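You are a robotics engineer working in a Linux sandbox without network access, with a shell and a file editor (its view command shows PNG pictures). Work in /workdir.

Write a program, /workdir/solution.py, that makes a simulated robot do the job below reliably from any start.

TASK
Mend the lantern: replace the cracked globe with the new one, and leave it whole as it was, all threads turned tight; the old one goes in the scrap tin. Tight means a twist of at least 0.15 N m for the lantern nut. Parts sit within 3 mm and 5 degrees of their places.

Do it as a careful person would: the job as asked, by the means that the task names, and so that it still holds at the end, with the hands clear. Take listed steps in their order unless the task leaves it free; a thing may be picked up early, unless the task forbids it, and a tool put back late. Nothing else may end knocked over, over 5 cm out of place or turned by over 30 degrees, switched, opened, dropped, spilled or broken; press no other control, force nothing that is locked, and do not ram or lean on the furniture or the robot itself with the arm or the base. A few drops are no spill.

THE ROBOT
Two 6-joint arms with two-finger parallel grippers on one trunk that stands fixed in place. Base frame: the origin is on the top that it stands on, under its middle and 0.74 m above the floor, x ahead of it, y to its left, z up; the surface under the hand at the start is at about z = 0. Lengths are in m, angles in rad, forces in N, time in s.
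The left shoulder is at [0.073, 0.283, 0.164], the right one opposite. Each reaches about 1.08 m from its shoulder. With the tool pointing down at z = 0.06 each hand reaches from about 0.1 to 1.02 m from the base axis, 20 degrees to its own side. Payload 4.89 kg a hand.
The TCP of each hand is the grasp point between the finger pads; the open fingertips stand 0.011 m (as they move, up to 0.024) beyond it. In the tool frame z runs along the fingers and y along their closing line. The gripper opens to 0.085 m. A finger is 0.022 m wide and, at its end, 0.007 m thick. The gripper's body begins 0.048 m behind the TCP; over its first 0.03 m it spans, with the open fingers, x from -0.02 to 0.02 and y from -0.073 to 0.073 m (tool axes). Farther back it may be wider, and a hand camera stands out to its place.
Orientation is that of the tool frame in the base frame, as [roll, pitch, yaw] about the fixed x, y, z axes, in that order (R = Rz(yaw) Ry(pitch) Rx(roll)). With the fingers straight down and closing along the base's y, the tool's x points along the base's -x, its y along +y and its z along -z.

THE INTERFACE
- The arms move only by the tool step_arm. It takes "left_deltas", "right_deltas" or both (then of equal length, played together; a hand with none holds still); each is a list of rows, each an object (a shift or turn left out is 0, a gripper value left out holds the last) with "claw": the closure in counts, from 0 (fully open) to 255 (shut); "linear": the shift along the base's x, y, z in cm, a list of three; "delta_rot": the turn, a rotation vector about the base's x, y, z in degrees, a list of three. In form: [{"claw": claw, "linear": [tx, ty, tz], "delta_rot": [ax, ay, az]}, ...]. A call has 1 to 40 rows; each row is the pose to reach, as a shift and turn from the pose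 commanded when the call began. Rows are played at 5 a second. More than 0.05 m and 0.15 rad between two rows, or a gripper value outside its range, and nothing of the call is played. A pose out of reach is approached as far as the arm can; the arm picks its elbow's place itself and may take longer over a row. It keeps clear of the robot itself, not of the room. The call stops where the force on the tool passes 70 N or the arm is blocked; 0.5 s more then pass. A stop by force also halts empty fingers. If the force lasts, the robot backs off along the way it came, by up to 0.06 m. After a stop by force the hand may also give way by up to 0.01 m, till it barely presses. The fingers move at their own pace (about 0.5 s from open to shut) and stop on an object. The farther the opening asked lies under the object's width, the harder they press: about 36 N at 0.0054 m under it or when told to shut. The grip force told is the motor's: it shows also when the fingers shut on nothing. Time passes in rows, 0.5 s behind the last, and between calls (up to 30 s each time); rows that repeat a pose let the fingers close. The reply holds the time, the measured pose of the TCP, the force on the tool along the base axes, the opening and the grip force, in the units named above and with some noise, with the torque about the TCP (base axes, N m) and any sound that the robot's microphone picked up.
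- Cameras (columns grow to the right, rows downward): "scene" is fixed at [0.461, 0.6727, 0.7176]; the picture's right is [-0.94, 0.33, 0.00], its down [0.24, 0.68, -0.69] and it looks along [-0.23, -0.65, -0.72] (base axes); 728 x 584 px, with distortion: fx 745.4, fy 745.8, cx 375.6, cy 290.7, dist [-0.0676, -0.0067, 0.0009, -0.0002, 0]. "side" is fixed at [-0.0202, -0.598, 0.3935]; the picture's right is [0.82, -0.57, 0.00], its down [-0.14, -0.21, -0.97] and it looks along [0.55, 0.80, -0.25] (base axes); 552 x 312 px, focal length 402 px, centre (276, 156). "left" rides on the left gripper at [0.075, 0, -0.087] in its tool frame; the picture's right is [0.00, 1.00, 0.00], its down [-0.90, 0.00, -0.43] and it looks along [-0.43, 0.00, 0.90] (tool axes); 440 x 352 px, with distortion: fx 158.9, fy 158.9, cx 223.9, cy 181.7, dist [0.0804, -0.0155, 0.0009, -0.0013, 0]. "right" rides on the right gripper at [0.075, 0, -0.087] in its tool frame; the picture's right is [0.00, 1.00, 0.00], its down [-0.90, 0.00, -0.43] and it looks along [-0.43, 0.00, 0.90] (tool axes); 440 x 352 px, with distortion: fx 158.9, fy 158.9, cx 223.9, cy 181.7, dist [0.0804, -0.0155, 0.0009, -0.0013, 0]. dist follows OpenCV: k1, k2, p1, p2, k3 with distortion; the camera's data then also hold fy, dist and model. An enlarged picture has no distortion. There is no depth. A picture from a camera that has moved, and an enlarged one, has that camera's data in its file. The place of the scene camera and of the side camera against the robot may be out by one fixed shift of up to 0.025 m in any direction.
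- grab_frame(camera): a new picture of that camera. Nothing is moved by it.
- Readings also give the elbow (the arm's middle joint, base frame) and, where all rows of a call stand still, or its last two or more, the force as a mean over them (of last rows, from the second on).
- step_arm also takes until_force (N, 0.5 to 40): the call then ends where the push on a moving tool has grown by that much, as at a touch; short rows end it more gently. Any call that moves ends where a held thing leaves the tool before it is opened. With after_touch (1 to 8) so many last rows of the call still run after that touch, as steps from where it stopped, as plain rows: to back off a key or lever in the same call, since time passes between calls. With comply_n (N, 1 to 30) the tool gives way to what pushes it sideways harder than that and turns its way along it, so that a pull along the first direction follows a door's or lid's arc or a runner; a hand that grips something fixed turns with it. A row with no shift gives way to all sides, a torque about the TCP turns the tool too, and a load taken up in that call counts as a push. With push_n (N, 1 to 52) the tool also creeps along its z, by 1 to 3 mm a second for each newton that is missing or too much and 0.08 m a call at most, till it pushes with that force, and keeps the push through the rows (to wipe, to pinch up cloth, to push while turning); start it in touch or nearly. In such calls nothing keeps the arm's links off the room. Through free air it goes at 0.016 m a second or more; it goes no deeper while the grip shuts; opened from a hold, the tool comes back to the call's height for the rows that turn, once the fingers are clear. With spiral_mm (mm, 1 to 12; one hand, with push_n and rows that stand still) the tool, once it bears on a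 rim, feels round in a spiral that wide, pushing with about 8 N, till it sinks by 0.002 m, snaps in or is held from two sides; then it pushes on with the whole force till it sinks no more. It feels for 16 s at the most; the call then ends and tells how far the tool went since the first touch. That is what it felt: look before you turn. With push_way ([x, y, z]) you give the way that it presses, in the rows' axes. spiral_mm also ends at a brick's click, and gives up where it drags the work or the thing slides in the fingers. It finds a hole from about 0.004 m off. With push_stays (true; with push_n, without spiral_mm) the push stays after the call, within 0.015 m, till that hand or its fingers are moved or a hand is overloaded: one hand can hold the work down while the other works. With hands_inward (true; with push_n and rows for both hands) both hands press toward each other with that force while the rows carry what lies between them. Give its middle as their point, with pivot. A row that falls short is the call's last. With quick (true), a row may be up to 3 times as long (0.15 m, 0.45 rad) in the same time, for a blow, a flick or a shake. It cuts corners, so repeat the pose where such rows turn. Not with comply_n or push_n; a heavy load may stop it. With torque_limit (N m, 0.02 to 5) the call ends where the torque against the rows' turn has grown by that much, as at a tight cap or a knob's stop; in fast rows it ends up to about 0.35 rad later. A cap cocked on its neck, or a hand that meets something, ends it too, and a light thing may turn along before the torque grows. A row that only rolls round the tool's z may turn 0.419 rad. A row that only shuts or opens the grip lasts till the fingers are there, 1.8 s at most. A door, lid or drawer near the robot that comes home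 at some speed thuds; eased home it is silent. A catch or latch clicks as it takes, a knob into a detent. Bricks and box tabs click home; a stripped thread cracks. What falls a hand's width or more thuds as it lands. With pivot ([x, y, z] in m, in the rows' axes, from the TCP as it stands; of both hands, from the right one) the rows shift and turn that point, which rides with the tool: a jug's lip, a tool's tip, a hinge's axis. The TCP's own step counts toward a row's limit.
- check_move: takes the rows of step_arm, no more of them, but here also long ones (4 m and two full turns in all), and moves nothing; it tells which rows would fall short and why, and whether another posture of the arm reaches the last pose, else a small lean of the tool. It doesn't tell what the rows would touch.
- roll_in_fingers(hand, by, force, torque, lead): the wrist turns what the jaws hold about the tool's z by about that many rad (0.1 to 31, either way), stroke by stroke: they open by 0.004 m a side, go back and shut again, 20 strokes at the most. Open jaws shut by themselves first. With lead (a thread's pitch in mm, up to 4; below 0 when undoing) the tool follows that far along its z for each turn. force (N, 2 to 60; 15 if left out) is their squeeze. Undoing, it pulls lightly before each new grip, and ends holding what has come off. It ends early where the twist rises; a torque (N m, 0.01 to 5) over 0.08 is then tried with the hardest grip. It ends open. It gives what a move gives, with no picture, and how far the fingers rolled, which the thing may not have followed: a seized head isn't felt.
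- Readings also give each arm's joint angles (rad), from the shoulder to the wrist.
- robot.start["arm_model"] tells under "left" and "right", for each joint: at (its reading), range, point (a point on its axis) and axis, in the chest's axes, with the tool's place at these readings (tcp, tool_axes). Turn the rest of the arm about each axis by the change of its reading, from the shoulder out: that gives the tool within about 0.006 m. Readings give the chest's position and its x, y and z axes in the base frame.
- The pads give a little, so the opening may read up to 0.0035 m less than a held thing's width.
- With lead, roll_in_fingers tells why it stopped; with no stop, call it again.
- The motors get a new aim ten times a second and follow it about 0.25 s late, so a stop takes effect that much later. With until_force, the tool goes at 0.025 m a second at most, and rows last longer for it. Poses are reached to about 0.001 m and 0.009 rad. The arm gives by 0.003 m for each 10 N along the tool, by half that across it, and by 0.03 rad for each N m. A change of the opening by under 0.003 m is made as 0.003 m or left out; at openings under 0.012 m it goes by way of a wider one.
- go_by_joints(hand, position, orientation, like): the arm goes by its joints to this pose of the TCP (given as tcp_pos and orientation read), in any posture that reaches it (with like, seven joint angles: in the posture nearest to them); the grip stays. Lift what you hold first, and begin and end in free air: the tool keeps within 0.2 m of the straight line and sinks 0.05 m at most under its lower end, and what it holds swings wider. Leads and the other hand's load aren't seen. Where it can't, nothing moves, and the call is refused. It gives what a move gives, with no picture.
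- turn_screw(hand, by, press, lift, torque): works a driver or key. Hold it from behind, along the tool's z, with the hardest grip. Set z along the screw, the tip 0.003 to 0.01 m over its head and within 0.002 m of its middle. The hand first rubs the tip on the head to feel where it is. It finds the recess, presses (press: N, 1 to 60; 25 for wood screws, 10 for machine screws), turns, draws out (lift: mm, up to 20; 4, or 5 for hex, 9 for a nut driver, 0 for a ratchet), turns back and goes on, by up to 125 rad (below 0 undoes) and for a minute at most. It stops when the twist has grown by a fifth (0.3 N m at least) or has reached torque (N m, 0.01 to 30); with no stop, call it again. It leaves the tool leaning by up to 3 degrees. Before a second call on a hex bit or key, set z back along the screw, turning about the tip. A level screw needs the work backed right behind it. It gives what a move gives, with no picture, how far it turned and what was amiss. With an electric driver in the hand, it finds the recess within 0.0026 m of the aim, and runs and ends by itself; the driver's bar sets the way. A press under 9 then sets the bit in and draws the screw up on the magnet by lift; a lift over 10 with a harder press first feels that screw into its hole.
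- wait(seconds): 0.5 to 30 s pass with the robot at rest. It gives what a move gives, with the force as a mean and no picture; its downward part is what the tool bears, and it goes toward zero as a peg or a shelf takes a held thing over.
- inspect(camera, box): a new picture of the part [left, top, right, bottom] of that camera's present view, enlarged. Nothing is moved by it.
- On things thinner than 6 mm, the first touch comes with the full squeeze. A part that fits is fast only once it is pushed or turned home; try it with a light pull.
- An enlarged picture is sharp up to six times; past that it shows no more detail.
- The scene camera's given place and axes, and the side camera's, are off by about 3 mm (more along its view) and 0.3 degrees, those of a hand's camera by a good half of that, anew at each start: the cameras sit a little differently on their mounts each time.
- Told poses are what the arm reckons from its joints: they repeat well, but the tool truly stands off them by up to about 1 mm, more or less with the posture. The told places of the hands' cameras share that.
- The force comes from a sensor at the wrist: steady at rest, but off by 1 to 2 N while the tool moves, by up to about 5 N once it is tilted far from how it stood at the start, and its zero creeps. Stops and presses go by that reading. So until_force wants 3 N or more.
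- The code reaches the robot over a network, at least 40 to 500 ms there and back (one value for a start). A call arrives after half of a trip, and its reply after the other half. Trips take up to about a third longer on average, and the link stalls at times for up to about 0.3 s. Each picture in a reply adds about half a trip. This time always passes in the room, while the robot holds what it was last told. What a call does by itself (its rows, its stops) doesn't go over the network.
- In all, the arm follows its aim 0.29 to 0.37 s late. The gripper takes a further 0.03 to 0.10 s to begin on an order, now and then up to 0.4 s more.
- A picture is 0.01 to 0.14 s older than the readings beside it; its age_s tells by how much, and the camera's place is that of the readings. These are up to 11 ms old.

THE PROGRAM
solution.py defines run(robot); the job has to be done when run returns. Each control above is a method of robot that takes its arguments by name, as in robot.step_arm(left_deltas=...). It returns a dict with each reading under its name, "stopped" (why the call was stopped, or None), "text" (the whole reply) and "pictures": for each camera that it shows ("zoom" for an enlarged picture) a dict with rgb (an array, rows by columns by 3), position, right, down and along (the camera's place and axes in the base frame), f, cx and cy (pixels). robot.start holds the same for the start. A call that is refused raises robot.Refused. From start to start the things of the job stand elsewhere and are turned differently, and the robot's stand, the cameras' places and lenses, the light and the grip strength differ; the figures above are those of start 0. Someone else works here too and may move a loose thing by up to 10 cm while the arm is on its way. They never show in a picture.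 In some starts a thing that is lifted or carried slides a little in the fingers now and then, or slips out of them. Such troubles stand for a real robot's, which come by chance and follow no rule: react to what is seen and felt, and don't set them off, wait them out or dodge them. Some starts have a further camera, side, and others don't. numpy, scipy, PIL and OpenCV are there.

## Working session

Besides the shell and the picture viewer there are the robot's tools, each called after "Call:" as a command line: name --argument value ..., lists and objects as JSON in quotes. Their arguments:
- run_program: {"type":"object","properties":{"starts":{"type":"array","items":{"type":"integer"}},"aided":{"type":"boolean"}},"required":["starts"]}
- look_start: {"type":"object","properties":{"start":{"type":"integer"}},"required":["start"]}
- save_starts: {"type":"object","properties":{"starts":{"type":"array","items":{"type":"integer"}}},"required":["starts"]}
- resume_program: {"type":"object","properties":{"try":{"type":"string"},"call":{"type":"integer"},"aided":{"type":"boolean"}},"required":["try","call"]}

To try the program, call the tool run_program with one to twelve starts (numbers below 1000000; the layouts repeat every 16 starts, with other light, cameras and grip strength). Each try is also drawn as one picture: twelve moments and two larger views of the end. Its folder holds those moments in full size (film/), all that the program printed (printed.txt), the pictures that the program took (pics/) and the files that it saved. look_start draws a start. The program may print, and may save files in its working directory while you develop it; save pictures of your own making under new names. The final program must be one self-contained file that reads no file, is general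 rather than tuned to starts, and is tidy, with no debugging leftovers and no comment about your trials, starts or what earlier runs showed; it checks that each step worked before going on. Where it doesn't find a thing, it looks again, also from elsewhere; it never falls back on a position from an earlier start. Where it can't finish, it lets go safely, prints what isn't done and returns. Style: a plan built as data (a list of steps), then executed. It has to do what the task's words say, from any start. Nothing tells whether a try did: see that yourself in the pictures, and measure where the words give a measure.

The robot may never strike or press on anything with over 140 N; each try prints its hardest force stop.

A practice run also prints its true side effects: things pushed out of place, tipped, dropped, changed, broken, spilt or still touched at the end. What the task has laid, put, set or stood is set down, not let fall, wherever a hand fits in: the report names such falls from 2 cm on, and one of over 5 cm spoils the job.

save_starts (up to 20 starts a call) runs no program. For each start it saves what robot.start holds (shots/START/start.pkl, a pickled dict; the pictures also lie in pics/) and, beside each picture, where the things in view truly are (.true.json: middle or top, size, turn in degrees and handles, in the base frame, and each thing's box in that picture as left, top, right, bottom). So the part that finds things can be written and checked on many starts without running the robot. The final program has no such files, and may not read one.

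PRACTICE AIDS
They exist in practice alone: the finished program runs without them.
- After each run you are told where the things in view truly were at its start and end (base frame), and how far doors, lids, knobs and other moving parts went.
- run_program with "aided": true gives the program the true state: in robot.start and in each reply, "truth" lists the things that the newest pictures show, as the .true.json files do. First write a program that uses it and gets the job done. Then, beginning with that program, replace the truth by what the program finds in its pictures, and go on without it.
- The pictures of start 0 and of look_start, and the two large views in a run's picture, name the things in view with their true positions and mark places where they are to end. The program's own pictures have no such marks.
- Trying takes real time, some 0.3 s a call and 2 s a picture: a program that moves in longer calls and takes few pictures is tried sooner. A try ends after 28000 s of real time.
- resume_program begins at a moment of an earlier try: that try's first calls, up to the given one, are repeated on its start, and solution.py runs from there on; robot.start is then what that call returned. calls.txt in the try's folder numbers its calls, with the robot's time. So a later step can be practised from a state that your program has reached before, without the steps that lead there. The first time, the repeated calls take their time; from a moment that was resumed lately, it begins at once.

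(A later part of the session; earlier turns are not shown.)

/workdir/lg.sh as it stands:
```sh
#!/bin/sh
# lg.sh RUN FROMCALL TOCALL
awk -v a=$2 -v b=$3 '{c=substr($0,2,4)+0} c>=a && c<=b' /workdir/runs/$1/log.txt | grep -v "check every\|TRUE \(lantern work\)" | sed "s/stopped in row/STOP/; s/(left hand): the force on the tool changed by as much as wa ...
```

```bash
cd /workdir; ./lg.sh 023_start11 112 125; echo ....; ./lg.sh 023_start11 200 225 | grep -v picture; echo ....; ./lg.sh 023_start11 320 400 | grep -v "picture"
```

```text
[ 112 307.0] arm 2 [0.251, 0.0154, 0.1824] yaw -105.8 F [0.3, 0.0, 0.3] Mz 0.0 w 0.0383 g 0.1 
[ 113 307.0] picture 41 [183, 181, 258, 241]
[ 113 307.0] spot second nut . 0.0060 -> True ([0.2488 0.0182 0.1691] y-63.1 t0.0) [0.99, 0.99, 0.99]
[ 113 307.0] measure second nut -> None ([0.2488 0.0182 0.169 ] y-63.1 t0.0)
[ 114 308.4] arm 2 [0.2492, 0.0171, 0.1836] yaw -105.8 F [0.4, 0.0, 0.0] Mz -0.02 w 0.0383 g 0.0 
[ 115 310.3] arm 2 [0.2495, 0.0178, 0.1836] yaw -106.2 F [-0.4, -0.1, 0.4] Mz -0.01 w 0.0281 g 26.9 
[ 115 310.3] TRUE lantern nut [0.249, 0.018, 0.162] yaw -47.0 tilt 0 [0.153, 0.17]
[ 116 312.8] arm 9 {'torque_limit': 0.12} [0.2495, 0.0176, 0.1836] yaw -50.8 F [0.1, -0.6, 0.0] Mz 0.0 w 0.0281 g 26.9 
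[ 116 312.8] TRUE lantern nut [0.248, 0.018, 0.162] yaw 9.0 tilt 0 [0.153, 0.17]
[ 117 313.9] arm 2 [0.2495, 0.0176, 0.1836] yaw -50.9 F [0.3, -0.3, 0.4] Mz 0.0 w 0.0281 g 27.0 
[ 117 313.9] TRUE lantern nut [0.248, 0.018, 0.162] yaw 8.0 tilt 0 [0.153, 0.17]
[ 118 313.9] picture 42 [186, 182, 261, 242]
[ 118 313.9] close_on second nut -> None ([-0.0005 0.0001 -0.0143] y-15.6 t0.2)
[ 119 316.2] arm 9 {'until_force': 4.0, 'torque_limit': 0.12} [0.2495, 0.0178, 0.1937] yaw -33.2 F [-0.4, 0.6, 2.9] Mz 0.01 w 0.0224 g 0.0 STOP 7 
[ 119 316.2] TRUE lantern nut [0.249, 0.018, 0.161] yaw 27.0 tilt 0 [0.153, 0.17]
[ 119 316.2] PRINT Trying to unscrew the second nut: the second nut is stuck.
[ 120 317.1] arm 1 [0.2495, 0.0178, 0.1937] yaw -33.2 F [-0.2, -0.2, 2.6] Mz 0.0 w 0.0224 g 0.2 
[ 121 318.2] RARM 2 [0.4993, -0.4501, 0.38] yaw -0.0 F [-0.1, 0.5, -0.6] Mz 0.0 w 0.0853 g 0.1 
[ 122 319.5] arm 2 [0.2496, 0.0178, 0.1926] yaw -33.2 F [-0.4, -0.5, 0.6] Mz 0.0 w 0.0343 g 0.0 
[ 122 319.5] TRUE lantern nut [0.249, 0.018, 0.162] yaw 27.0 tilt 0 [0.154, 0.17]
[ 123 321.4] arm 6 [0.249, 0.0179, 0.2543] yaw -33.2 F [-0.2, -0.6, -0.1] Mz -0.02 w 0.0343 g 0.0 
[ 123 321.4] recover [..] -> None 
[ 124 323.4] arm 6 [0.3127, -0.0907, 0.2798] yaw -59.7 F [0.1, 0.0, 0.1] Mz 0.0 w 0.0343 g 0.0 
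[ 125 323.4] picture 43 [113, 16, 334, 194]
[ 125 323.4] spot lantern . -> True ([ 0.2742 -0.0224 -0. ] y-58.7 t0.0) [0.68, 0.38, 0.37]
....
[ 200 493.4] RARM 17 [0.4003, -0.1997, 0.4199] yaw 25.0 F [0.1, 0.5, -0.4] Mz -0.02 w 0.0289 g 35.1 
[ 200 493.4] TRUE lantern nut [0.4, -0.2, 0.397] yaw -118.0 tilt 1 [0.389, 0.405]
[ 200 493.4] hand_over -> None 
[ 201 493.4] parking_pose second nut -> ([ 0.4078 -0.0911 0.0424] y30.0 t0.3) 
[ 202 495.9] RARM 8 [0.4075, -0.0911, 0.2547] yaw 29.7 F [-0.1, -0.5, -0.5] Mz -0.01 w 0.0289 g 34.6 
[ 202 495.9] TRUE lantern nut [0.407, -0.091, 0.232] yaw -113.0 tilt 0 [0.224, 0.24]
[ 203 495.9] spot scrap tin . -> True ([ 0.3324 -0.2375 0.037 ] y-0.2 t0.0) [0.49, 0.36, 0.36]
[ 203 495.9] spot first nut . -> True ([0.3894 0.0868 0.028 ] y-8.7 t0.0) [0.9, 0.89, 0.88]
[ 204 495.9] check_grip -> None ([ 0.0027 -0.0006 -0.0199] y-7.7 t0.3)
[ 205 497.9] RARM 2 [0.4054, -0.0914, 0.2542] yaw 30.2 F [-0.1, -0.6, -0.7] Mz -0.01 w 0.0289 g 34.9 
[ 205 497.9] TRUE lantern nut [0.405, -0.092, 0.232] yaw -113.0 tilt 0 [0.224, 0.24]
[ 206 506.9] RARM 40 uf [0.4047, -0.0916, 0.0526] yaw 30.2 F [0.1, -0.1, -0.2] Mz 0.0 w 0.0289 g 35.0 
[ 206 506.9] TRUE lantern nut [0.404, -0.092, 0.03] yaw -113.0 tilt 0 [0.022, 0.038]
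[ 207 506.9] check_grip -> None ([ 0.0028 -0.0006 -0.0199] y-7.8 t0.3)
[ 208 508.6] RARM 2 [0.4048, -0.0916, 0.0527] yaw 30.2 F [0.1, -0.2, -0.3] Mz 0.0 w 0.0289 g 34.7 
[ 209 511.1] RARM 10 uf [0.4051, -0.0919, 0.0425] yaw 30.2 F [-0.5, -0.1, -0.3] Mz 0.02 w 0.0289 g 34.9 STOP 10 (right hand): the force on the tool changed by as much as was asked; the 
[ 209 511.1] TRUE lantern nut [0.404, -0.092, 0.02] yaw -113.0 tilt 0 [0.012, 0.028]
[ 210 511.1] check_grip -> None ([ 0.0028 -0.0006 -0.0199] y-8.1 t0.3)
[ 211 513.0] RARM 2 [0.4051, -0.0919, 0.0425] yaw 30.2 F [-0.5, -0.2, -0.8] Mz 0.02 w 0.0375 g 0.1 
[ 212 516.3] RARM 13 uf [0.4047, -0.0918, 0.0975] yaw 30.2 F [-0.3, 0.1, -0.5] Mz -0.02 w 0.0375 g 0.0 
[ 212 516.3] set_down ([ 0.4078 -0.0908 0.028 ] y12.9 t0.0) 30.0002 -> None 
[ 213 516.3] spot second nut . -> True ([ 0.4052 -0.0921 0.028 ] y9.1 t0.0) [0.52, 0.51, 0.5]
[ 213 516.3] stands_at second nut [ 0.4074 -0.0909 0.028 ] 0.0100 -> False 
[ 213 516.3] PRINT Trying to unscrew the second nut: the second nut doesn't stand where it was put.
[ 214 517.5] RARM 1 [0.4047, -0.0918, 0.0974] yaw 30.2 F [-0.4, 0.1, -0.6] Mz -0.02 w 0.0375 g 0.1 
[ 215 518.8] arm 2 [0.5003, 0.4492, 0.3797] yaw 0.2 F [-0.7, -0.1, 0.4] Mz 0.01 w 0.0529 g 0.0 
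[ 216 520.1] RARM 2 [0.4047, -0.0918, 0.0974] yaw 30.2 F [-0.4, 0.4, -0.5] Mz -0.03 w 0.0497 g 0.0 
[ 217 523.2] RARM 12 [0.4049, -0.092, 0.2558] yaw 30.2 F [0.2, 0.2, -0.1] Mz -0.02 w 0.0497 g 0.1 
[ 218 525.9] RARM 10 [0.4047, -0.0916, 0.3797] yaw 30.2 F [0.1, -0.3, -0.6] Mz -0.02 w 0.0497 g 0.1 
[ 219 529.5] RARM 14 [0.4999, -0.4507, 0.3797] yaw 0.0 F [-0.1, -0.3, -0.6] Mz -0.02 w 0.0497 g 0.1 
[ 220 534.4] arm 21 [0.4704, -0.1281, 0.3197] yaw -27.8 F [-0.2, 0.3, 0.3] Mz 0.01 w 0.0529 g 0.0 
[ 222 536.6] arm 7 [0.3963, -0.2689, 0.3196] yaw -27.8 F [-0.8, 0.1, 0.2] Mz -0.01 w 0.0529 g 0.2 
[ 224 539.9] arm 12 [0.5467, 0.0136, 0.3203] yaw -27.8 F [-0.7, -0.4, 0.5] Mz 0.0 w 0.0529 g 0.0 
[ 225 539.9] how_it_lies [ 0.4052 -0.0921 0.0225] -> ([ 0.4051 -0.0915 0.0211] y-0.4 t2.9) q 0.68 cpu 29
[ 225 539.9] examine second nut [ 0.4052 -0.0921 0.0225] -> True 
[ 225 539.9] locate second nut -> None 
....
[ 320 695.8] arm 8 [0.3065, 0.1989, 0.1877] yaw -59.7 F [-0.5, 0.1, -1.1] Mz -0.02 w 0.0537 g 16.9 
[ 320 695.8] TRUE globe [0.306, 0.198, 0.15] yaw -24.0 tilt 0 [0.105, 0.195]
[ 321 696.9] arm 2 [0.3084, 0.2001, 0.188] yaw -59.7 tilt 4 F [-0.9, 0.1, -0.9] Mz 0.01 w 0.0537 g 17.2 
[ 321 696.9] TRUE globe [0.306, 0.198, 0.151] yaw -24.0 tilt 4 [0.103, 0.198]
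[ 321 696.9] DROP new globe 0.09312961088395175 4.2223553033606445
[ 322 698.2] arm 2 [0.3084, 0.2002, 0.188] yaw -59.7 tilt 4 F [-1.1, 0.0, 0.2] Mz 0.01 w 0.064 g 0.0 ['heard: thud']
[ 322 698.2] TRUE globe [0.208, 0.251, 0.039] yaw 104.0 tilt 90 [0.001, 0.077]
[ 323 700.8] TRUE globe [0.197, 0.352, 0.027] yaw -74.0 tilt 90 [-0.002, 0.057]
[ 324 702.7] arm 6 [0.3068, 0.1989, 0.2504] yaw -60.1 F [-0.8, 0.3, -0.2] Mz 0.0 w 0.0645 g 0.0 
[ 325 704.0] arm 2 [0.3068, 0.1989, 0.2504] yaw -60.1 F [-0.4, 0.1, -0.4] Mz 0.0 w 0.0505 g 0.0 
[ 325 704.0] PRINT Trying to seat the new globe: (test) the thing left the tool.
[ 326 705.0] arm 1 [0.3068, 0.1989, 0.2504] yaw -60.1 F [-0.6, 0.2, -0.2] Mz 0.0 w 0.0505 g 0.0 
[ 327 706.3] RARM 2 [0.5001, -0.4503, 0.3797] yaw 0.1 F [0.0, -0.2, -0.3] Mz 0.0 w 0.0737 g 0.1 
[ 328 707.6] arm 2 [0.3068, 0.1989, 0.2504] yaw -60.1 F [-0.6, 0.0, -0.1] Mz 0.0 w 0.0624 g 0.1 
[ 329 708.7] arm 2 [0.3066, 0.1991, 0.2547] yaw -60.1 F [-0.8, 0.0, 0.2] Mz -0.02 w 0.0624 g 0.0 
[ 330 710.8] arm 7 [0.2957, 0.125, 0.3199] yaw -97.9 F [-0.6, 0.2, -0.2] Mz 0.01 w 0.0624 g 0.0 
[ 332 713.1] arm 7 [0.1371, 0.1477, 0.3198] yaw -98.3 F [-0.2, 0.4, 0.3] Mz -0.01 w 0.0624 g 0.2 
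[ 334 716.4] arm 12 [0.4538, 0.1027, 0.3199] yaw -98.4 F [-0.5, 0.0, 0.4] Mz 0.0 w 0.0624 g 0.0 
[ 335 716.4] how_it_lies [0.3063 0.1997 0.057 ] -> ([0.2806 0.2081 0.0471] y145.4 t98.3) q 0.22 cpu 42
[ 335 716.4] examine new globe [0.3063 0.1997 0.057 ] -> False 
[ 336 723.3] arm 16 [0.3066, 0.199, 0.3793] yaw 0.0 F [0.2, 0.0, 0.3] Mz 0.0 w 0.0624 g 0.1 
[ 337 723.3] suspects new globe . -> [[0.228, 0.13, 0.038], [0.23, 0.248, 0.046], [0.234, 0.003, 0.085], [0.364, 0.321, 0.04], [0.138, 0.025, 0.04], [0.138, 0.081, 0.042], [0.139, 0.173, 0.0
[ 338 753.9] arm 12 [0.2504, 0.0577, 0.32] yaw -73.5 F [-0.8, 0.4, 0.5] Mz 0.0 w 0.0624 g 0.1 
[ 340 756.2] arm 7 [0.0964, 0.0116, 0.3198] yaw -73.4 F [-0.1, 0.0, 0.3] Mz 0.0 w 0.0624 g 0.0 
[ 342 759.4] arm 12 [0.4034, 0.1033, 0.32] yaw -73.4 F [-0.8, 0.3, 0.3] Mz 0.0 w 0.0624 g 0.1 
[ 343 759.4] how_it_lies [0.2285 0.13 0.0382] -> ([0.2426 0.1277 0.0069] y96.5 t16.3) q 0.26 cpu 72
[ 343 759.4] examine new globe [0.2285 0.13 0.0382] -> False 
[ 344 764.5] arm 7 [0.2419, 0.1728, 0.3198] yaw -80.2 F [-0.5, -0.1, 0.3] Mz 0.01 w 0.0624 g 0.1 
[ 346 766.8] arm 7 [0.0843, 0.1471, 0.3194] yaw -80.6 F [0.1, 0.3, 0.4] Mz 0.0 w 0.0624 g 0.0 
[ 348 770.1] arm 12 [0.4, 0.1995, 0.3195] yaw -80.7 F [-0.7, 0.2, 0.4] Mz 0.0 w 0.0624 g 0.0 
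[ 349 770.1] how_it_lies [0.2296 0.2478 0.0456] -> ([0.208 0.2366 0.0123] y-0.1 t91.1) q 0.40 cpu 74
[ 349 770.1] examine new globe [0.2296 0.2478 0.0456] -> True 
[ 349 770.1] locate new globe -> None 
[ 350 770.1] check left hand would fall short: row 2 (row 2: the arm would meet the robot's body; short by 0.022 m and 0.0 rad; no clear posture reaches the last pose fr
[ 351 770.1] check left hand would fall short: row 2 (row 2: the arm would meet the robot's body; short by 0.024 m and 0.0 rad; no clear posture reaches the last pose fr
[ 352 770.1] check left hand would fall short: row 2 (row 2: the arm would meet the robot's body; short by 0.021 m and 0.0 rad; no clear posture reaches the last pose fr
[ 353 770.1] check left hand would fall short: row 2 (row 2: the arm would meet the robot's body; short by 0.027 m and 0.0 rad; no clear posture reaches the last pose fr
[ 354 770.1] check left hand would fall short: row 2 (row 2: the arm would meet the robot's body; short by 0.019 m and 0.0 rad; no clear posture reaches the last pose fr
[ 355 770.1] check left hand would fall short: row 2 (row 2: the arm would meet the robot's body; short by 0.028 m and 0.0 rad; no clear posture reaches the last pose fr
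[ 356 770.1] check left hand would fall short: row 2 (row 2: the arm would meet the robot's body; short by 0.019 m and 0.0 rad; no clear posture reaches the last pose fr
[ 357 770.1] check left hand would fall short: row 2 (row 2: the arm would meet the robot's body; short by 0.019 m and 0.0 rad; no clear posture reaches the last pose fr
[ 358 770.1] check left hand would fall short: row 2 (row 2: the arm would meet the robot's body; short by 0.021 m and 0.0 rad; no clear posture reaches the last pose fr
[ 359 770.1] check left hand would fall short: row 2 (row 2: the arm would meet the robot's body; short by 0.022 m and 0.0 rad; no clear posture reaches the last pose fr
[ 360 770.1] check left hand would fall short: row 2 (row 2: the arm would meet the robot's body; short by 0.024 m and 0.0 rad; no clear posture reaches the last pose fr
[ 361 770.1] check left hand would fall short: row 2 (row 2: the arm would meet the robot's body; short by 0.027 m and 0.0 rad; no clear posture reaches the last pose fr
[ 362 770.1] check left hand would fall short: row 2 (row 2: the arm would meet the robot's body; short by 0.03 m and 0.0 rad; no clear posture reaches the last pose fro
[ 363 770.1] check left hand would fall short: row 2 (row 2: the arm would meet the robot's body; short by 0.028 m and 0.0 rad; no clear posture reaches the last pose fr
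[ 364 770.1] check left hand would fall short: row 2 (row 2: the arm would meet the robot's body; short by 0.031 m and 0.0 rad; no clear posture reaches the last pose fr
[ 365 770.1] check left hand would fall short: row 2 (row 2: the arm would meet the robot's body; short by 0.03 m and 0.0 rad; no clear posture reaches the last pose fro
[ 366 770.1] check left hand would fall short: row 2 (row 2: the arm would meet the robot's body; short by 0.031 m and 0.0 rad; no clear posture reaches the last pose fr
[ 367 770.1] check left hand would fall short: row 2 (row 2: the arm would meet the robot's body; short by 0.031 m and 0.0 rad; no clear posture reaches the last pose fr
[ 368 770.1] check left hand would fall short: row 2 (row 2: the arm would meet the robot's body; short by 0.03 m and 0.0 rad; no clear posture reaches the last pose fro
[ 369 770.1] check left hand would fall short: row 2 (row 2: the arm would meet the robot's body; short by 0.031 m and 0.0 rad; no clear posture reaches the last pose fr
[ 370 770.1] check left hand would fall short: row 2 (row 2: the arm would meet the robot's body; short by 0.03 m and 0.0 rad; no clear posture reaches the last pose fro
[ 371 770.1] check left hand would fall short: row 2 (row 2: the arm would meet the robot's body; short by 0.03 m and 0.0 rad; no clear posture reaches the last pose fro
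[ 372 770.1] check left hand would fall short: row 2 (row 2: the arm would meet the robot's body; short by 0.028 m and 0.0 rad; no clear posture reaches the last pose fr
[ 373 770.1] check left hand would fall short: row 2 (row 2: the arm would meet the robot's body; short by 0.03 m and 0.0 rad; no clear posture reaches the last pose fro
[ 374 770.1] check left hand would fall short: row 2 (row 2: the arm would meet the robot's body; short by 0.025 m and 0.0 rad; no clear posture reaches the last pose fr
[ 375 770.1] check left hand would fall short: row 2 (row 2: the arm would meet the robot's body; short by 0.022 m and 0.0 rad; no clear posture reaches the last pose fr
[ 376 770.1] check left hand would fall short: row 2 (row 2: the arm would meet the robot's body; short by 0.021 m and 0.0 rad; no clear posture reaches the last pose fr
[ 377 770.1] check left hand would fall short: row 2 (row 2: the arm would meet the robot's body; short by 0.019 m and 0.0 rad; no clear posture reaches the last pose fr
[ 378 770.1] check left hand would fall short: row 2 (row 2: the arm would meet the robot's body; short by 0.019 m and 0.0 rad; no clear posture reaches the last pose fr
[ 379 770.1] check left hand would fall short: row 2 (row 2: the arm would meet the robot's body; short by 0.018 m and 0.0 rad; no clear posture reaches the last pose fr
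[ 380 770.1] check left hand would fall short: row 2 (row 2: the arm would meet the robot's body; short by 0.028 m and 0.0 rad; no clear posture reaches the last pose fr
[ 381 770.1] check left hand would fall short: row 2 (row 2: the arm would meet the robot's body; short by 0.019 m and 0.0 rad; no clear posture reaches the last pose fr
[ 382 770.1] check left hand would fall short: row 2 (row 2: the arm would meet the robot's body; short by 0.025 m and 0.0 rad; no clear posture reaches the last pose fr
[ 383 770.1] check left hand would fall short: row 2 (row 2: the arm would meet the robot's body; short by 0.019 m and 0.0 rad; no clear posture reaches the last pose fr
[ 384 770.1] check left hand would fall short: row 2 (row 2: the arm would meet the robot's body; short by 0.024 m and 0.0 rad; no clear posture reaches the last pose fr
[ 385 770.1] check left hand would fall short: row 2 (row 2: the arm would meet the robot's body; short by 0.021 m and 0.0 rad; no clear posture reaches the last pose fr
[ 386 770.1] check left hand would fall short: row 2 (row 2: the arm would meet the robot's body; short by 0.003 m and 0.0 rad; no clear posture reaches the last pose fr
[ 387 770.1] check left hand would fall short: row 2 (row 2: the arm would meet the robot's body; short by 0.102 m and 0.0 rad; no clear posture reaches the last pose fr
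[ 388 770.1] check left hand would fall short: row 2 (row 2: the arm would meet the robot's body; short by 0.03 m and 0.0 rad; no clear posture reaches the last pose fro
[ 389 770.1] roomiest new globe [..] -> ([0.2066 0.2341 0.0229] y-88.5 t15.0) 
[ 390 778.5] arm 2 [0.3997, 0.1995, 0.3195] yaw -80.7 F [-0.8, 0.2, 0.5] Mz 0.0 w 0.0853 g 0.0 
[ 391 780.8] arm 8 [0.2022, 0.2256, 0.2549] yaw -88.2 tilt 15 F [0.0, 0.8, 0.3] Mz -0.01 w 0.0853 g 0.1 
[ 392 789.5] arm 40 uf [0.2021, 0.2261, 0.0573] yaw -88.2 tilt 15 F [-0.4, 0.8, 0.3] Mz -0.04 w 0.0853 g 0.1 
[ 393 792.0] arm 9 uf [0.2068, 0.2333, 0.0227] yaw -88.2 tilt 15 F [-0.9, 0.4, 0.4] Mz -0.04 w 0.0853 g 0.1 
[ 394 794.3] arm 2 [0.2052, 0.2319, 0.029] yaw -88.0 tilt 15 F [-12.9, -2.4, 19.5] Mz -0.1 w 0.0548 g 26.9 
[ 394 794.3] TRUE lantern tank [0.273, -0.023, 0.085] yaw -59.0 tilt 0 [0.012, 0.159]
[ 395 795.6] arm 11 uf [0.2032, 0.2319, 0.0301] yaw -88.1 tilt 15 F [-11.5, -3.3, 4.1] Mz -0.07 w 0.0513 g 11.4 STOP 3 
[ 395 795.6] PRINT Trying to seat the new globe: the new globe is stuck.
[ 396 796.5] arm 1 [0.2039, 0.232, 0.0302] yaw -88.5 tilt 15 F [-13.0, -3.1, 5.3] Mz -0.05 w 0.0521 g 11.3 
[ 397 797.8] RARM 2 [0.5001, -0.4503, 0.3797] yaw 0.1 F [-0.1, -0.5, -0.4] Mz 0.0 w 0.0853 g 0.1 
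[ 397 797.8] TRUE lantern hood [0.248, 0.129, 0.038] yaw -60.0 tilt 0 [0.012, 0.064]
[ 398 800.6] arm 2 [0.2029, 0.2323, 0.0311] yaw -88.7 tilt 15 F [-0.4, 0.5, 0.0] Mz -0.03 w 0.0648 g 0.0 
[ 399 804.5] arm 16 [0.2068, 0.2332, 0.2532] yaw -88.3 tilt 15 F [-0.4, 0.5, -0.2] Mz -0.04 w 0.0648 g 0.0 
[ 400 806.2] arm 5 [0.2267, 0.1639, 0.3205] yaw -75.9 F [-0.5, 0.2, 0.5] Mz 0.0 w 0.0648 g 0.1 
```

```bash
cd /workdir; ./lg.sh 023_start11 400 850 | grep  "how_it\|suspects\|roomiest\|PRINT\|TRUE globe\|STOP" | cut -c1-260 | head -90; ./lg.sh 023_start11 290 300; ./lg.sh 023_start4 20 30
```

```text
[ 405 811.8] how_it_lies [0.208 0.2366 0.0123] -> ([ 0.2062 0.2368 -0.0015] y-0.2 t90.8) q 0.40 cpu 77
[ 407 817.8] suspects new globe . -> [[0.221, 0.116, 0.042], [0.202, 0.231, 0.063], [0.124, 0.093, 0.067], [0.124, 0.043, 0.066], [0.125, 0.176, 0.06], [0.439, -0.009, 0.045], [0.347, 0.322,
[ 413 855.9] how_it_lies [0.221 0.1164 0.0416] -> ([0.243 0.1283 0.0032] y96.9 t15.2) q 0.26 cpu 110
[ 419 866.7] how_it_lies [0.202 0.2308 0.0632] -> ([0.2238 0.2362 0.0387] y179.8 t88.9) q 0.28 cpu 112
[ 425 877.9] how_it_lies [0.1237 0.0932 0.0675] -> ([0.1297 0.0895 0.0481] y89.9 t81.9) q 0.20 cpu 115
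[ 431 888.5] how_it_lies [0.1235 0.0433 0.0665] -> ([0.1232 0.021 0.0314] y89.8 t87.2) q 0.23 cpu 117
[ 437 898.6] how_it_lies [0.1255 0.1765 0.0602] -> ([0.1249 0.176 0.0538] y-0.0 t90.2) q 0.09 cpu 120
[ 443 909.9] how_it_lies [ 0.4387 -0.0089 0.0454] -> ([ 0.4137 -0.0033 0.019 ] y-0.2 t90.0) q 0.16 cpu 123
[ 449 922.2] how_it_lies [0.3468 0.3224 0.0463] -> ([0.3626 0.3098 0.0197] y-116.5 t24.9) q 0.15 cpu 125
[ 455 933.3] how_it_lies [0.2224 0.0695 0.0325] -> ([0.2152 0.0748 0.0236] y32.3 t85.6) q 0.19 cpu 127
[ 457 938.4] suspects new globe . -> [[0.278, -0.015, 0.085], [0.439, 0.377, 0.053], [0.244, 0.139, 0.028], [0.197, 0.296, 0.044], [0.242, 0.128, -0.003], [0.438, 0.301, 0.049], [0.254, 0.11
[ 463 972.9] how_it_lies [ 0.2776 -0.0147 0.0853] -> ([ 0.2743 -0.0227 0.0821] y3.2 t1.3) q 0.26 cpu 154
[ 469 985.2] how_it_lies [0.4394 0.3768 0.0527] -> ([0.4519 0.3963 0.0202] y89.9 t94.9) q 0.20 cpu 157
[ 475 996.7] how_it_lies [0.2435 0.1394 0.0284] -> ([0.2549 0.1281 0.0103] y-0.3 t3.0) q 0.27 cpu 159
[ 481 1007.4] how_it_lies [0.1972 0.2962 0.044 ] -> ([0.205 0.3066 0.0387] y-0.7 t3.3) q 0.16 cpu 162
[ 487 1018.0] how_it_lies [ 0.2422 0.1282 -0.0031] -> ([ 0.2436 0.1173 -0.0088] y166.2 t20.3) q 0.21 cpu 164
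[ 493 1028.1] how_it_lies [0.4382 0.3011 0.0495] -> ([0.4354 0.3175 0.0792] y-0.2 t97.6) q 0.21 cpu 166
[ 499 1039.3] how_it_lies [0.2536 0.1152 0.0323] -> ([0.2485 0.1272 0.0018] y0.1 t3.7) q 0.25 cpu 169
[ 505 1050.1] how_it_lies [0.2861 0.303 0.0401] -> ([0.2741 0.3097 0.0346] y90.3 t79.7) q 0.22 cpu 171
[ 507 1056.3] suspects new globe . -> [[0.365, 0.327, 0.052], [0.216, 0.237, 0.043], [0.401, 0.237, 0.044], [0.27, 0.327, 0.053], [0.215, 0.327, 0.041], [0.247, 0.237, 0.042], [0.277, 0.237,
[ 513 1086.2] how_it_lies [0.3646 0.3267 0.0522] -> ([0.3724 0.3309 0.0286] y-0.8 t88.1) q 0.11 cpu 194
[ 519 1097.2] how_it_lies [0.2158 0.2371 0.0435] -> ([0.2094 0.2351 0.011 ] y0.4 t95.2) q 0.31 cpu 197
[ 525 1107.7] how_it_lies [0.401 0.2366 0.0439] -> ([0.4155 0.2359 0.0075] y-0.3 t86.5) q 0.33 cpu 199
[ 526 1107.7] roomiest new globe [..] -> ([0.41 0.2359 0.017 ] y-88.7 t30.0) 
[ 530 1124.6] arm 9 uf [0.3942, 0.235, 0.0455] yaw -88.8 tilt 30 F [-1.6, 1.0, 2.6] Mz -0.11 w 0.0853 g 0.1 STOP 3 
[ 530 1124.6] PRINT Trying to seat the new globe: the fingers met something on their way to the new globe.
[ 542 1142.8] how_it_lies [0.4155 0.2359 0.0075] -> ([0.4154 0.2356 0.0022] y-0.4 t85.6) q 0.34 cpu 202
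[ 543 1142.8] roomiest new globe [..] -> ([0.4099 0.2356 0.0117] y-88.4 t30.0) 
[ 546 1158.7] arm 40 uf [0.3933, 0.235, 0.0455] yaw -88.4 tilt 30 F [-1.2, 1.2, 2.8] Mz -0.09 w 0.0853 g 0.1 STOP 40 (left hand): the force on the tool changed by as much as was asked; the 
[ 546 1158.7] PRINT Trying to seat the new globe: the fingers met something on their way to the new globe.
[ 558 1177.1] how_it_lies [0.4154 0.2356 0.0022] -> ([0.4157 0.2357 0.0021] y-0.5 t85.8) q 0.34 cpu 205
[ 559 1177.1] roomiest new globe [..] -> ([0.4129 0.2309 0.0116] y-81.6 t30.0) 
[ 563 1194.3] arm 9 uf [0.4052, 0.217, 0.0397] yaw -81.8 tilt 30 F [0.4, 0.3, 1.9] Mz -0.04 w 0.0853 g 0.1 STOP 3 
[ 563 1194.3] PRINT Trying to seat the new globe: the fingers met something on their way to the new globe.
[ 575 1212.9] how_it_lies [0.4157 0.2357 0.0021] -> ([0.4156 0.2355 0.0022] y-0.4 t85.6) q 0.34 cpu 208
[ 576 1212.9] roomiest new globe [..] -> ([0.4128 0.2403 0.0118] y-96.7 t30.0) 
[ 580 1230.1] arm 8 uf [0.4057, 0.2531, 0.0385] yaw -96.8 tilt 30 F [-1.1, 0.1, 2.8] Mz 0.1 w 0.0853 g 0.3 STOP 3 
[ 580 1230.1] PRINT Trying to seat the new globe: the fingers met something on their way to the new globe.
[ 592 1248.5] how_it_lies [0.4156 0.2355 0.0022] -> ([0.4154 0.2359 0.003 ] y-0.3 t85.7) q 0.34 cpu 211
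[ 593 1248.5] roomiest new globe [..] -> ([0.4152 0.2359 0.014 ] y-90.3 t1.0) 
[ 597 1266.5] arm 9 uf [0.4148, 0.235, 0.0237] yaw -90.5 F [-0.1, -0.2, 1.9] Mz 0.01 w 0.0853 g 0.2 STOP 8 
[ 597 1266.5] PRINT Trying to seat the new globe: the fingers met something on their way to the new globe.
[ 607 1281.2] how_it_lies [0.4154 0.2359 0.003 ] -> ([ 0.4159 0.2349 -0.002 ] y-0.4 t85.6) q 0.33 cpu 214
[ 609 1288.2] suspects new globe . -> [[0.372, 0.322, 0.052], [0.35, 0.309, 0.051], [0.447, 0.347, 0.032], [0.387, 0.325, 0.025], [0.355, 0.423, 0.037], [0.446, 0.516, 0.039], [0.403, 0.231,
[ 615 1317.3] how_it_lies [0.3716 0.3222 0.0516] -> ([0.3773 0.3313 0.0168] y-0.3 t88.1) q 0.18 cpu 236
[ 621 1328.1] how_it_lies [0.3501 0.3092 0.0514] -> ([ 0.3753 0.3264 -0.0009] y-0.1 t91.1) q 0.36 cpu 239
[ 627 1338.3] how_it_lies [0.447 0.3475 0.0315] -> ([0.4315 0.3307 0.0009] y178.8 t89.0) q 0.16 cpu 242
[ 633 1349.1] how_it_lies [0.3866 0.3248 0.0253] -> ([0.375 0.3268 0.0018] y-0.1 t90.8) q 0.29 cpu 245
[ 640 1360.2] how_it_lies [0.3553 0.4227 0.0372] -> ([0.3734 0.4337 0.003 ] y179.3 t91.2) q 0.08 cpu 247
[ 646 1370.5] how_it_lies [0.4461 0.516 0.0392] -> ([ 0.4554 0.5165 -0.0007] y88.1 t91.5) q 0.06 cpu 250
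[ 652 1382.0] how_it_lies [0.4033 0.231 0.0579] -> ([0.3989 0.2376 0.0364] y-0.3 t86.9) q 0.24 cpu 253
[ 658 1393.3] how_it_lies [0.2558 0.322 0.0571] -> ([0.2322 0.3114 0.0491] y100.9 t25.5) q 0.22 cpu 256
[ 660 1399.8] suspects new globe . -> [[0.278, -0.015, 0.081], [0.439, 0.38, 0.054], [0.244, 0.139, 0.029], [0.237, 0.113, 0.043], [0.256, 0.109, 0.018], [0.287, 0.303, 0.04], [0.196, 0.295,
[ 666 1435.5] how_it_lies [ 0.2779 -0.0154 0.0809] -> ([ 0.2741 -0.0228 0.0826] y-5.2 t1.5) q 0.26 cpu 284
[ 672 1447.8] how_it_lies [0.4386 0.3805 0.0542] -> ([0.4596 0.3864 0.0391] y160.4 t85.0) q 0.03 cpu 287
[ 678 1459.8] how_it_lies [0.2436 0.1392 0.0288] -> ([0.24 0.1537 0.0087] y4.7 t88.9) q 0.17 cpu 289
[ 684 1470.6] how_it_lies [0.2373 0.1131 0.0434] -> ([0.2469 0.1332 0.0273] y0.3 t1.4) q 0.23 cpu 293
[ 690 1481.5] how_it_lies [0.2559 0.109 0.0177] -> ([0.2562 0.105 0.0192] y3.4 t91.4) q 0.18 cpu 296
[ 696 1492.9] how_it_lies [0.2873 0.3026 0.0398] -> ([0.2753 0.3093 0.0286] y90.3 t79.9) q 0.23 cpu 298
[ 702 1503.8] how_it_lies [0.1961 0.2952 0.0439] -> ([0.1985 0.3069 0.0334] y0.1 t1.9) q 0.16 cpu 301
[ 708 1514.8] how_it_lies [0.3268 0.1239 0.0405] -> ([0.33 0.1182 0.0511] y73.5 t26.8) q 0.14 cpu 305
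[ 710 1522.3] suspects new globe . -> [[0.365, 0.326, 0.051], [0.401, 0.236, 0.044], [0.217, 0.236, 0.051], [0.27, 0.331, 0.057], [0.277, 0.236, 0.069], [0.248, 0.236, 0.037], [0.33, 0.236, 
[ 716 1555.5] how_it_lies [0.3648 0.3263 0.0514] -> ([0.3674 0.3313 0.0156] y-1.1 t88.0) q 0.17 cpu 331
[ 722 1565.9] how_it_lies [0.4005 0.2363 0.0438] -> ([0.4151 0.2362 0.0089] y-0.6 t86.6) q 0.33 cpu 334
[ 728 1577.6] how_it_lies [0.2173 0.2364 0.0512] -> ([0.2089 0.2349 0.0156] y-0.1 t96.4) q 0.37 cpu 337
[ 729 1577.6] roomiest new globe [..] -> ([0.2111 0.2367 0.0262] y-86.9 t15.0) 
[ 733 1595.0] arm 8 uf [0.2125, 0.2375, 0.0339] yaw -86.9 tilt 15 F [-1.1, -0.5, 1.1] Mz 0.02 w 0.0853 g 0.0 STOP 8 
[ 733 1595.0] PRINT Trying to seat the new globe: the fingers met something on their way to the new globe.
[ 743 1609.3] how_it_lies [0.2089 0.2349 0.0156] -> ([ 0.2063 0.2367 -0.0012] y-0.2 t91.0) q 0.40 cpu 340
[ 745 1615.2] suspects new globe . -> [[0.222, 0.251, 0.046], [0.124, 0.093, 0.065], [0.126, 0.183, 0.06], [0.341, 0.035, 0.175], [0.446, -0.04, 0.053], [0.121, 0.031, 0.045], [0.223, 0.07, 
[ 751 1654.0] how_it_lies [0.2221 0.2508 0.0464] -> ([0.2088 0.2368 0.0124] y-0.1 t90.2) q 0.42 cpu 372
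[ 762 1654.0] roomiest new globe [..] -> ([0.214 0.2349 0.022 ] y-94.8 t30.0) 
[ 766 1671.9] arm 8 uf [0.2276, 0.2294, 0.0459] yaw -94.7 tilt 30 F [1.4, -1.3, 0.1] Mz -0.03 w 0.0853 g 0.0 STOP 4 
[ 766 1671.9] PRINT Trying to seat the new globe: the fingers met something on their way to the new globe.
[ 778 1691.1] how_it_lies [0.2088 0.2368 0.0124] -> ([ 0.2071 0.2368 -0.0042] y-0.1 t90.7) q 0.41 cpu 376
[ 780 1697.2] suspects new globe . -> [[0.205, 0.232, 0.05], [0.122, 0.085, 0.05], [0.219, 0.325, 0.027], [0.222, 0.078, 0.048], [0.255, 0.322, 0.05], [0.342, 0.034, 0.175], [0.121, 0.032, 0
[ 786 1736.1] how_it_lies [0.2046 0.2322 0.0501] -> ([0.2086 0.2348 0.0175] y-0.1 t97.1) q 0.38 cpu 409
[ 797 1736.1] roomiest new globe [..] -> ([0.2108 0.2366 0.0281] y-86.8 t15.0) 
[ 801 1754.6] arm 9 uf [0.2123, 0.2373, 0.0339] yaw -86.8 tilt 15 F [-1.5, -0.7, 1.1] Mz 0.02 w 0.0853 g 0.1 STOP 9 
[ 801 1754.6] PRINT Trying to seat the new globe: the fingers met something on their way to the new globe.
[ 811 1769.0] how_it_lies [0.2086 0.2348 0.0175] -> ([ 0.2061 0.2369 -0.0015] y-0.2 t91.1) q 0.39 cpu 412
[ 813 1774.9] suspects new globe . -> [[0.222, 0.251, 0.042], [0.222, 0.116, 0.04], [0.121, 0.028, 0.047], [0.122, 0.087, 0.05], [0.22, 0.324, 0.032], [0.342, 0.034, 0.176], [0.223, 0.069, 0
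[ 819 1811.9] how_it_lies [0.2223 0.2508 0.0417] -> ([0.2087 0.2367 0.012 ] y-0.2 t90.1) q 0.41 cpu 443
[ 831 1811.9] roomiest new globe [..] -> ([0.2073 0.2342 0.0226] y-88.4 t15.0) 
[ 837 1834.2] arm 11 uf [0.2044, 0.2328, 0.03] yaw -88.4 tilt 16 F [-10.4, -2.0, 3.7] Mz -0.07 w 0.0524 g 13.4 STOP 4 
[ 837 1834.2] PRINT Trying to seat the new globe: the new globe is stuck.
[ 841 1844.8] PRINT Not done: seat the new globe; put the hood back; set the first nut on its rod; screw the first nut down; set the second nut on its rod; screw the second nut down; tighten
[ 290 654.1] picture 89 [164, 143, 284, 239]
[ 290 654.1] spot new globe . -> True ([0.3092 0.2012 0.102 ] y-0.0 t0.0) [0.86, 0.3, 0.28]
[ 291 655.5] arm 2 [0.3099, 0.2005, 0.1403] yaw -45.0 F [-0.6, -0.3, 0.8] Mz 0.01 w 0.0853 g 0.1 
[ 292 658.5] arm 11 uf [0.31, 0.2005, 0.0953] yaw -45.0 F [-0.5, 0.0, 0.2] Mz 0.0 w 0.0853 g 0.1 
[ 293 658.5] picture 90 [157, 178, 289, 284]
[ 293 658.5] spot new globe . 0.0060 -> True ([0.3094 0.2012 0.102 ] y-0.0 t0.0) [0.89, 0.89, 0.27]
[ 293 658.5] measure new globe -> None ([0.3094 0.2012 0.102 ] y-0.0 t0.0)
[ 294 659.8] arm 2 [0.31, 0.2005, 0.0954] yaw -45.0 F [-0.6, 0.1, 0.8] Mz 0.0 w 0.0853 g 0.0 
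[ 295 661.5] arm 2 [0.3099, 0.2006, 0.0955] yaw -45.0 F [-0.8, 0.1, 0.7] Mz -0.02 w 0.0537 g 17.4 
[ 296 661.5] picture 91 [157, 178, 289, 284]
[ 296 661.5] close_on new globe -> None ([-0.0004 0. 0.0065] y45.0 t0.2)
[ 297 663.8] arm 12 [0.3098, 0.2006, 0.2037] yaw -45.0 F [-0.3, 0.1, 0.0] Mz -0.01 w 0.05 g 0.1 STOP 8 (left hand): the held thing left the tool; the commanded pose is now the 
[ 297 663.8] TRUE globe [0.306, 0.198, 0.057] yaw -24.0 tilt 0 [0.012, 0.102]
[ 297 663.8] PRINT Trying to seat the new globe: STOP 8 (left hand): the held thing left the tool.
[ 298 664.7] arm 1 [0.3098, 0.2006, 0.2036] yaw -45.0 F [-0.5, 0.1, -0.2] Mz -0.02 w 0.05 g 0.1 
[ 299 666.0] RARM 2 [0.5001, -0.4503, 0.3797] yaw 0.1 F [-0.2, 0.0, -0.2] Mz -0.01 w 0.0616 g 0.1 
[ 300 667.3] arm 2 [0.3098, 0.2006, 0.2036] yaw -45.0 F [-0.5, 0.0, 0.0] Mz -0.01 w 0.0621 g 0.0 
[ 21 42.8] arm 8 [0.295, 0.0446, 0.3] yaw -75.0 F [0.4, 0.0, 0.8] Mz -0.01 w 0.0851 g 0.1 
[ 22 42.8] picture 8 [164, 114, 283, 208]
[ 22 42.8] spot first nut . -> True ([ 0.2831 -0.0014 0.163 ] y-108.5 t0.0) [0.56, 0.55, 0.55]
[ 22 42.8] spot second nut . -> True ([0.3053 0.0942 0.163 ] y-126.0 t0.0) [0.55, 0.54, 0.53]
[ 24 46.2] arm 9 [0.2949, 0.0445, 0.2399] yaw -124.8 F [-0.1, 0.3, 0.4] Mz 0.02 w 0.0851 g 0.0 
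[ 25 46.2] picture 9 [147, 116, 301, 239]
[ 25 46.2] spot first nut . -> True ([ 0.2829 -0.0003 0.163 ] y-98.1 t0.0) [0.55, 0.54, 0.51]
[ 25 46.2] spot second nut . -> False ([0.3053 0.0942 0.163 ] y-126.0 t0.0) [0.45, 0.45, 0.43]
[ 25 46.2] residuals [ 0.8 0.1 2.3 1.6 0.5 0.1 -1.3 0.7 -0.2 -0.3 0. -0.4 1.1 0.8 0.2 -0.6 -0.5 -0.1 0.5 0. 0.1]
[ 26 48.2] arm 3 [0.2948, 0.0445, 0.2548] yaw -125.2 F [-0.4, 0.4, 0.3] Mz -0.01 w 0.0851 g 0.1 
[ 27 52.8] arm 19 [0.2951, 0.0444, 0.3801] yaw -0.2 F [-0.2, 0.3, 0.0] Mz -0.01 w 0.0851 g 0.0 
[ 28 52.8] picture 10 [124, 57, 323, 217]
[ 28 52.8] spot lantern . -> True ([0.296 0.0456 0. ] y-103.2 t0.0) [0.64, 0.64, 0.62]
[ 28 52.8] search lantern -> None 
[ 28 52.8] PRINT Trying to calibrate the hand's camera: the views of the nuts don't agree.
[ 29 54.2] arm 1 [0.2951, 0.0444, 0.3801] yaw -0.3 F [-0.2, 0.5, -0.2] Mz 0.0 w 0.0851 g 0.0 
[ 30 55.5] RARM 2 [0.4997, -0.4499, 0.3803] yaw 0.0 F [0.0, -0.2, 0.7] Mz 0.0 w 0.0851 g 0.0 
```

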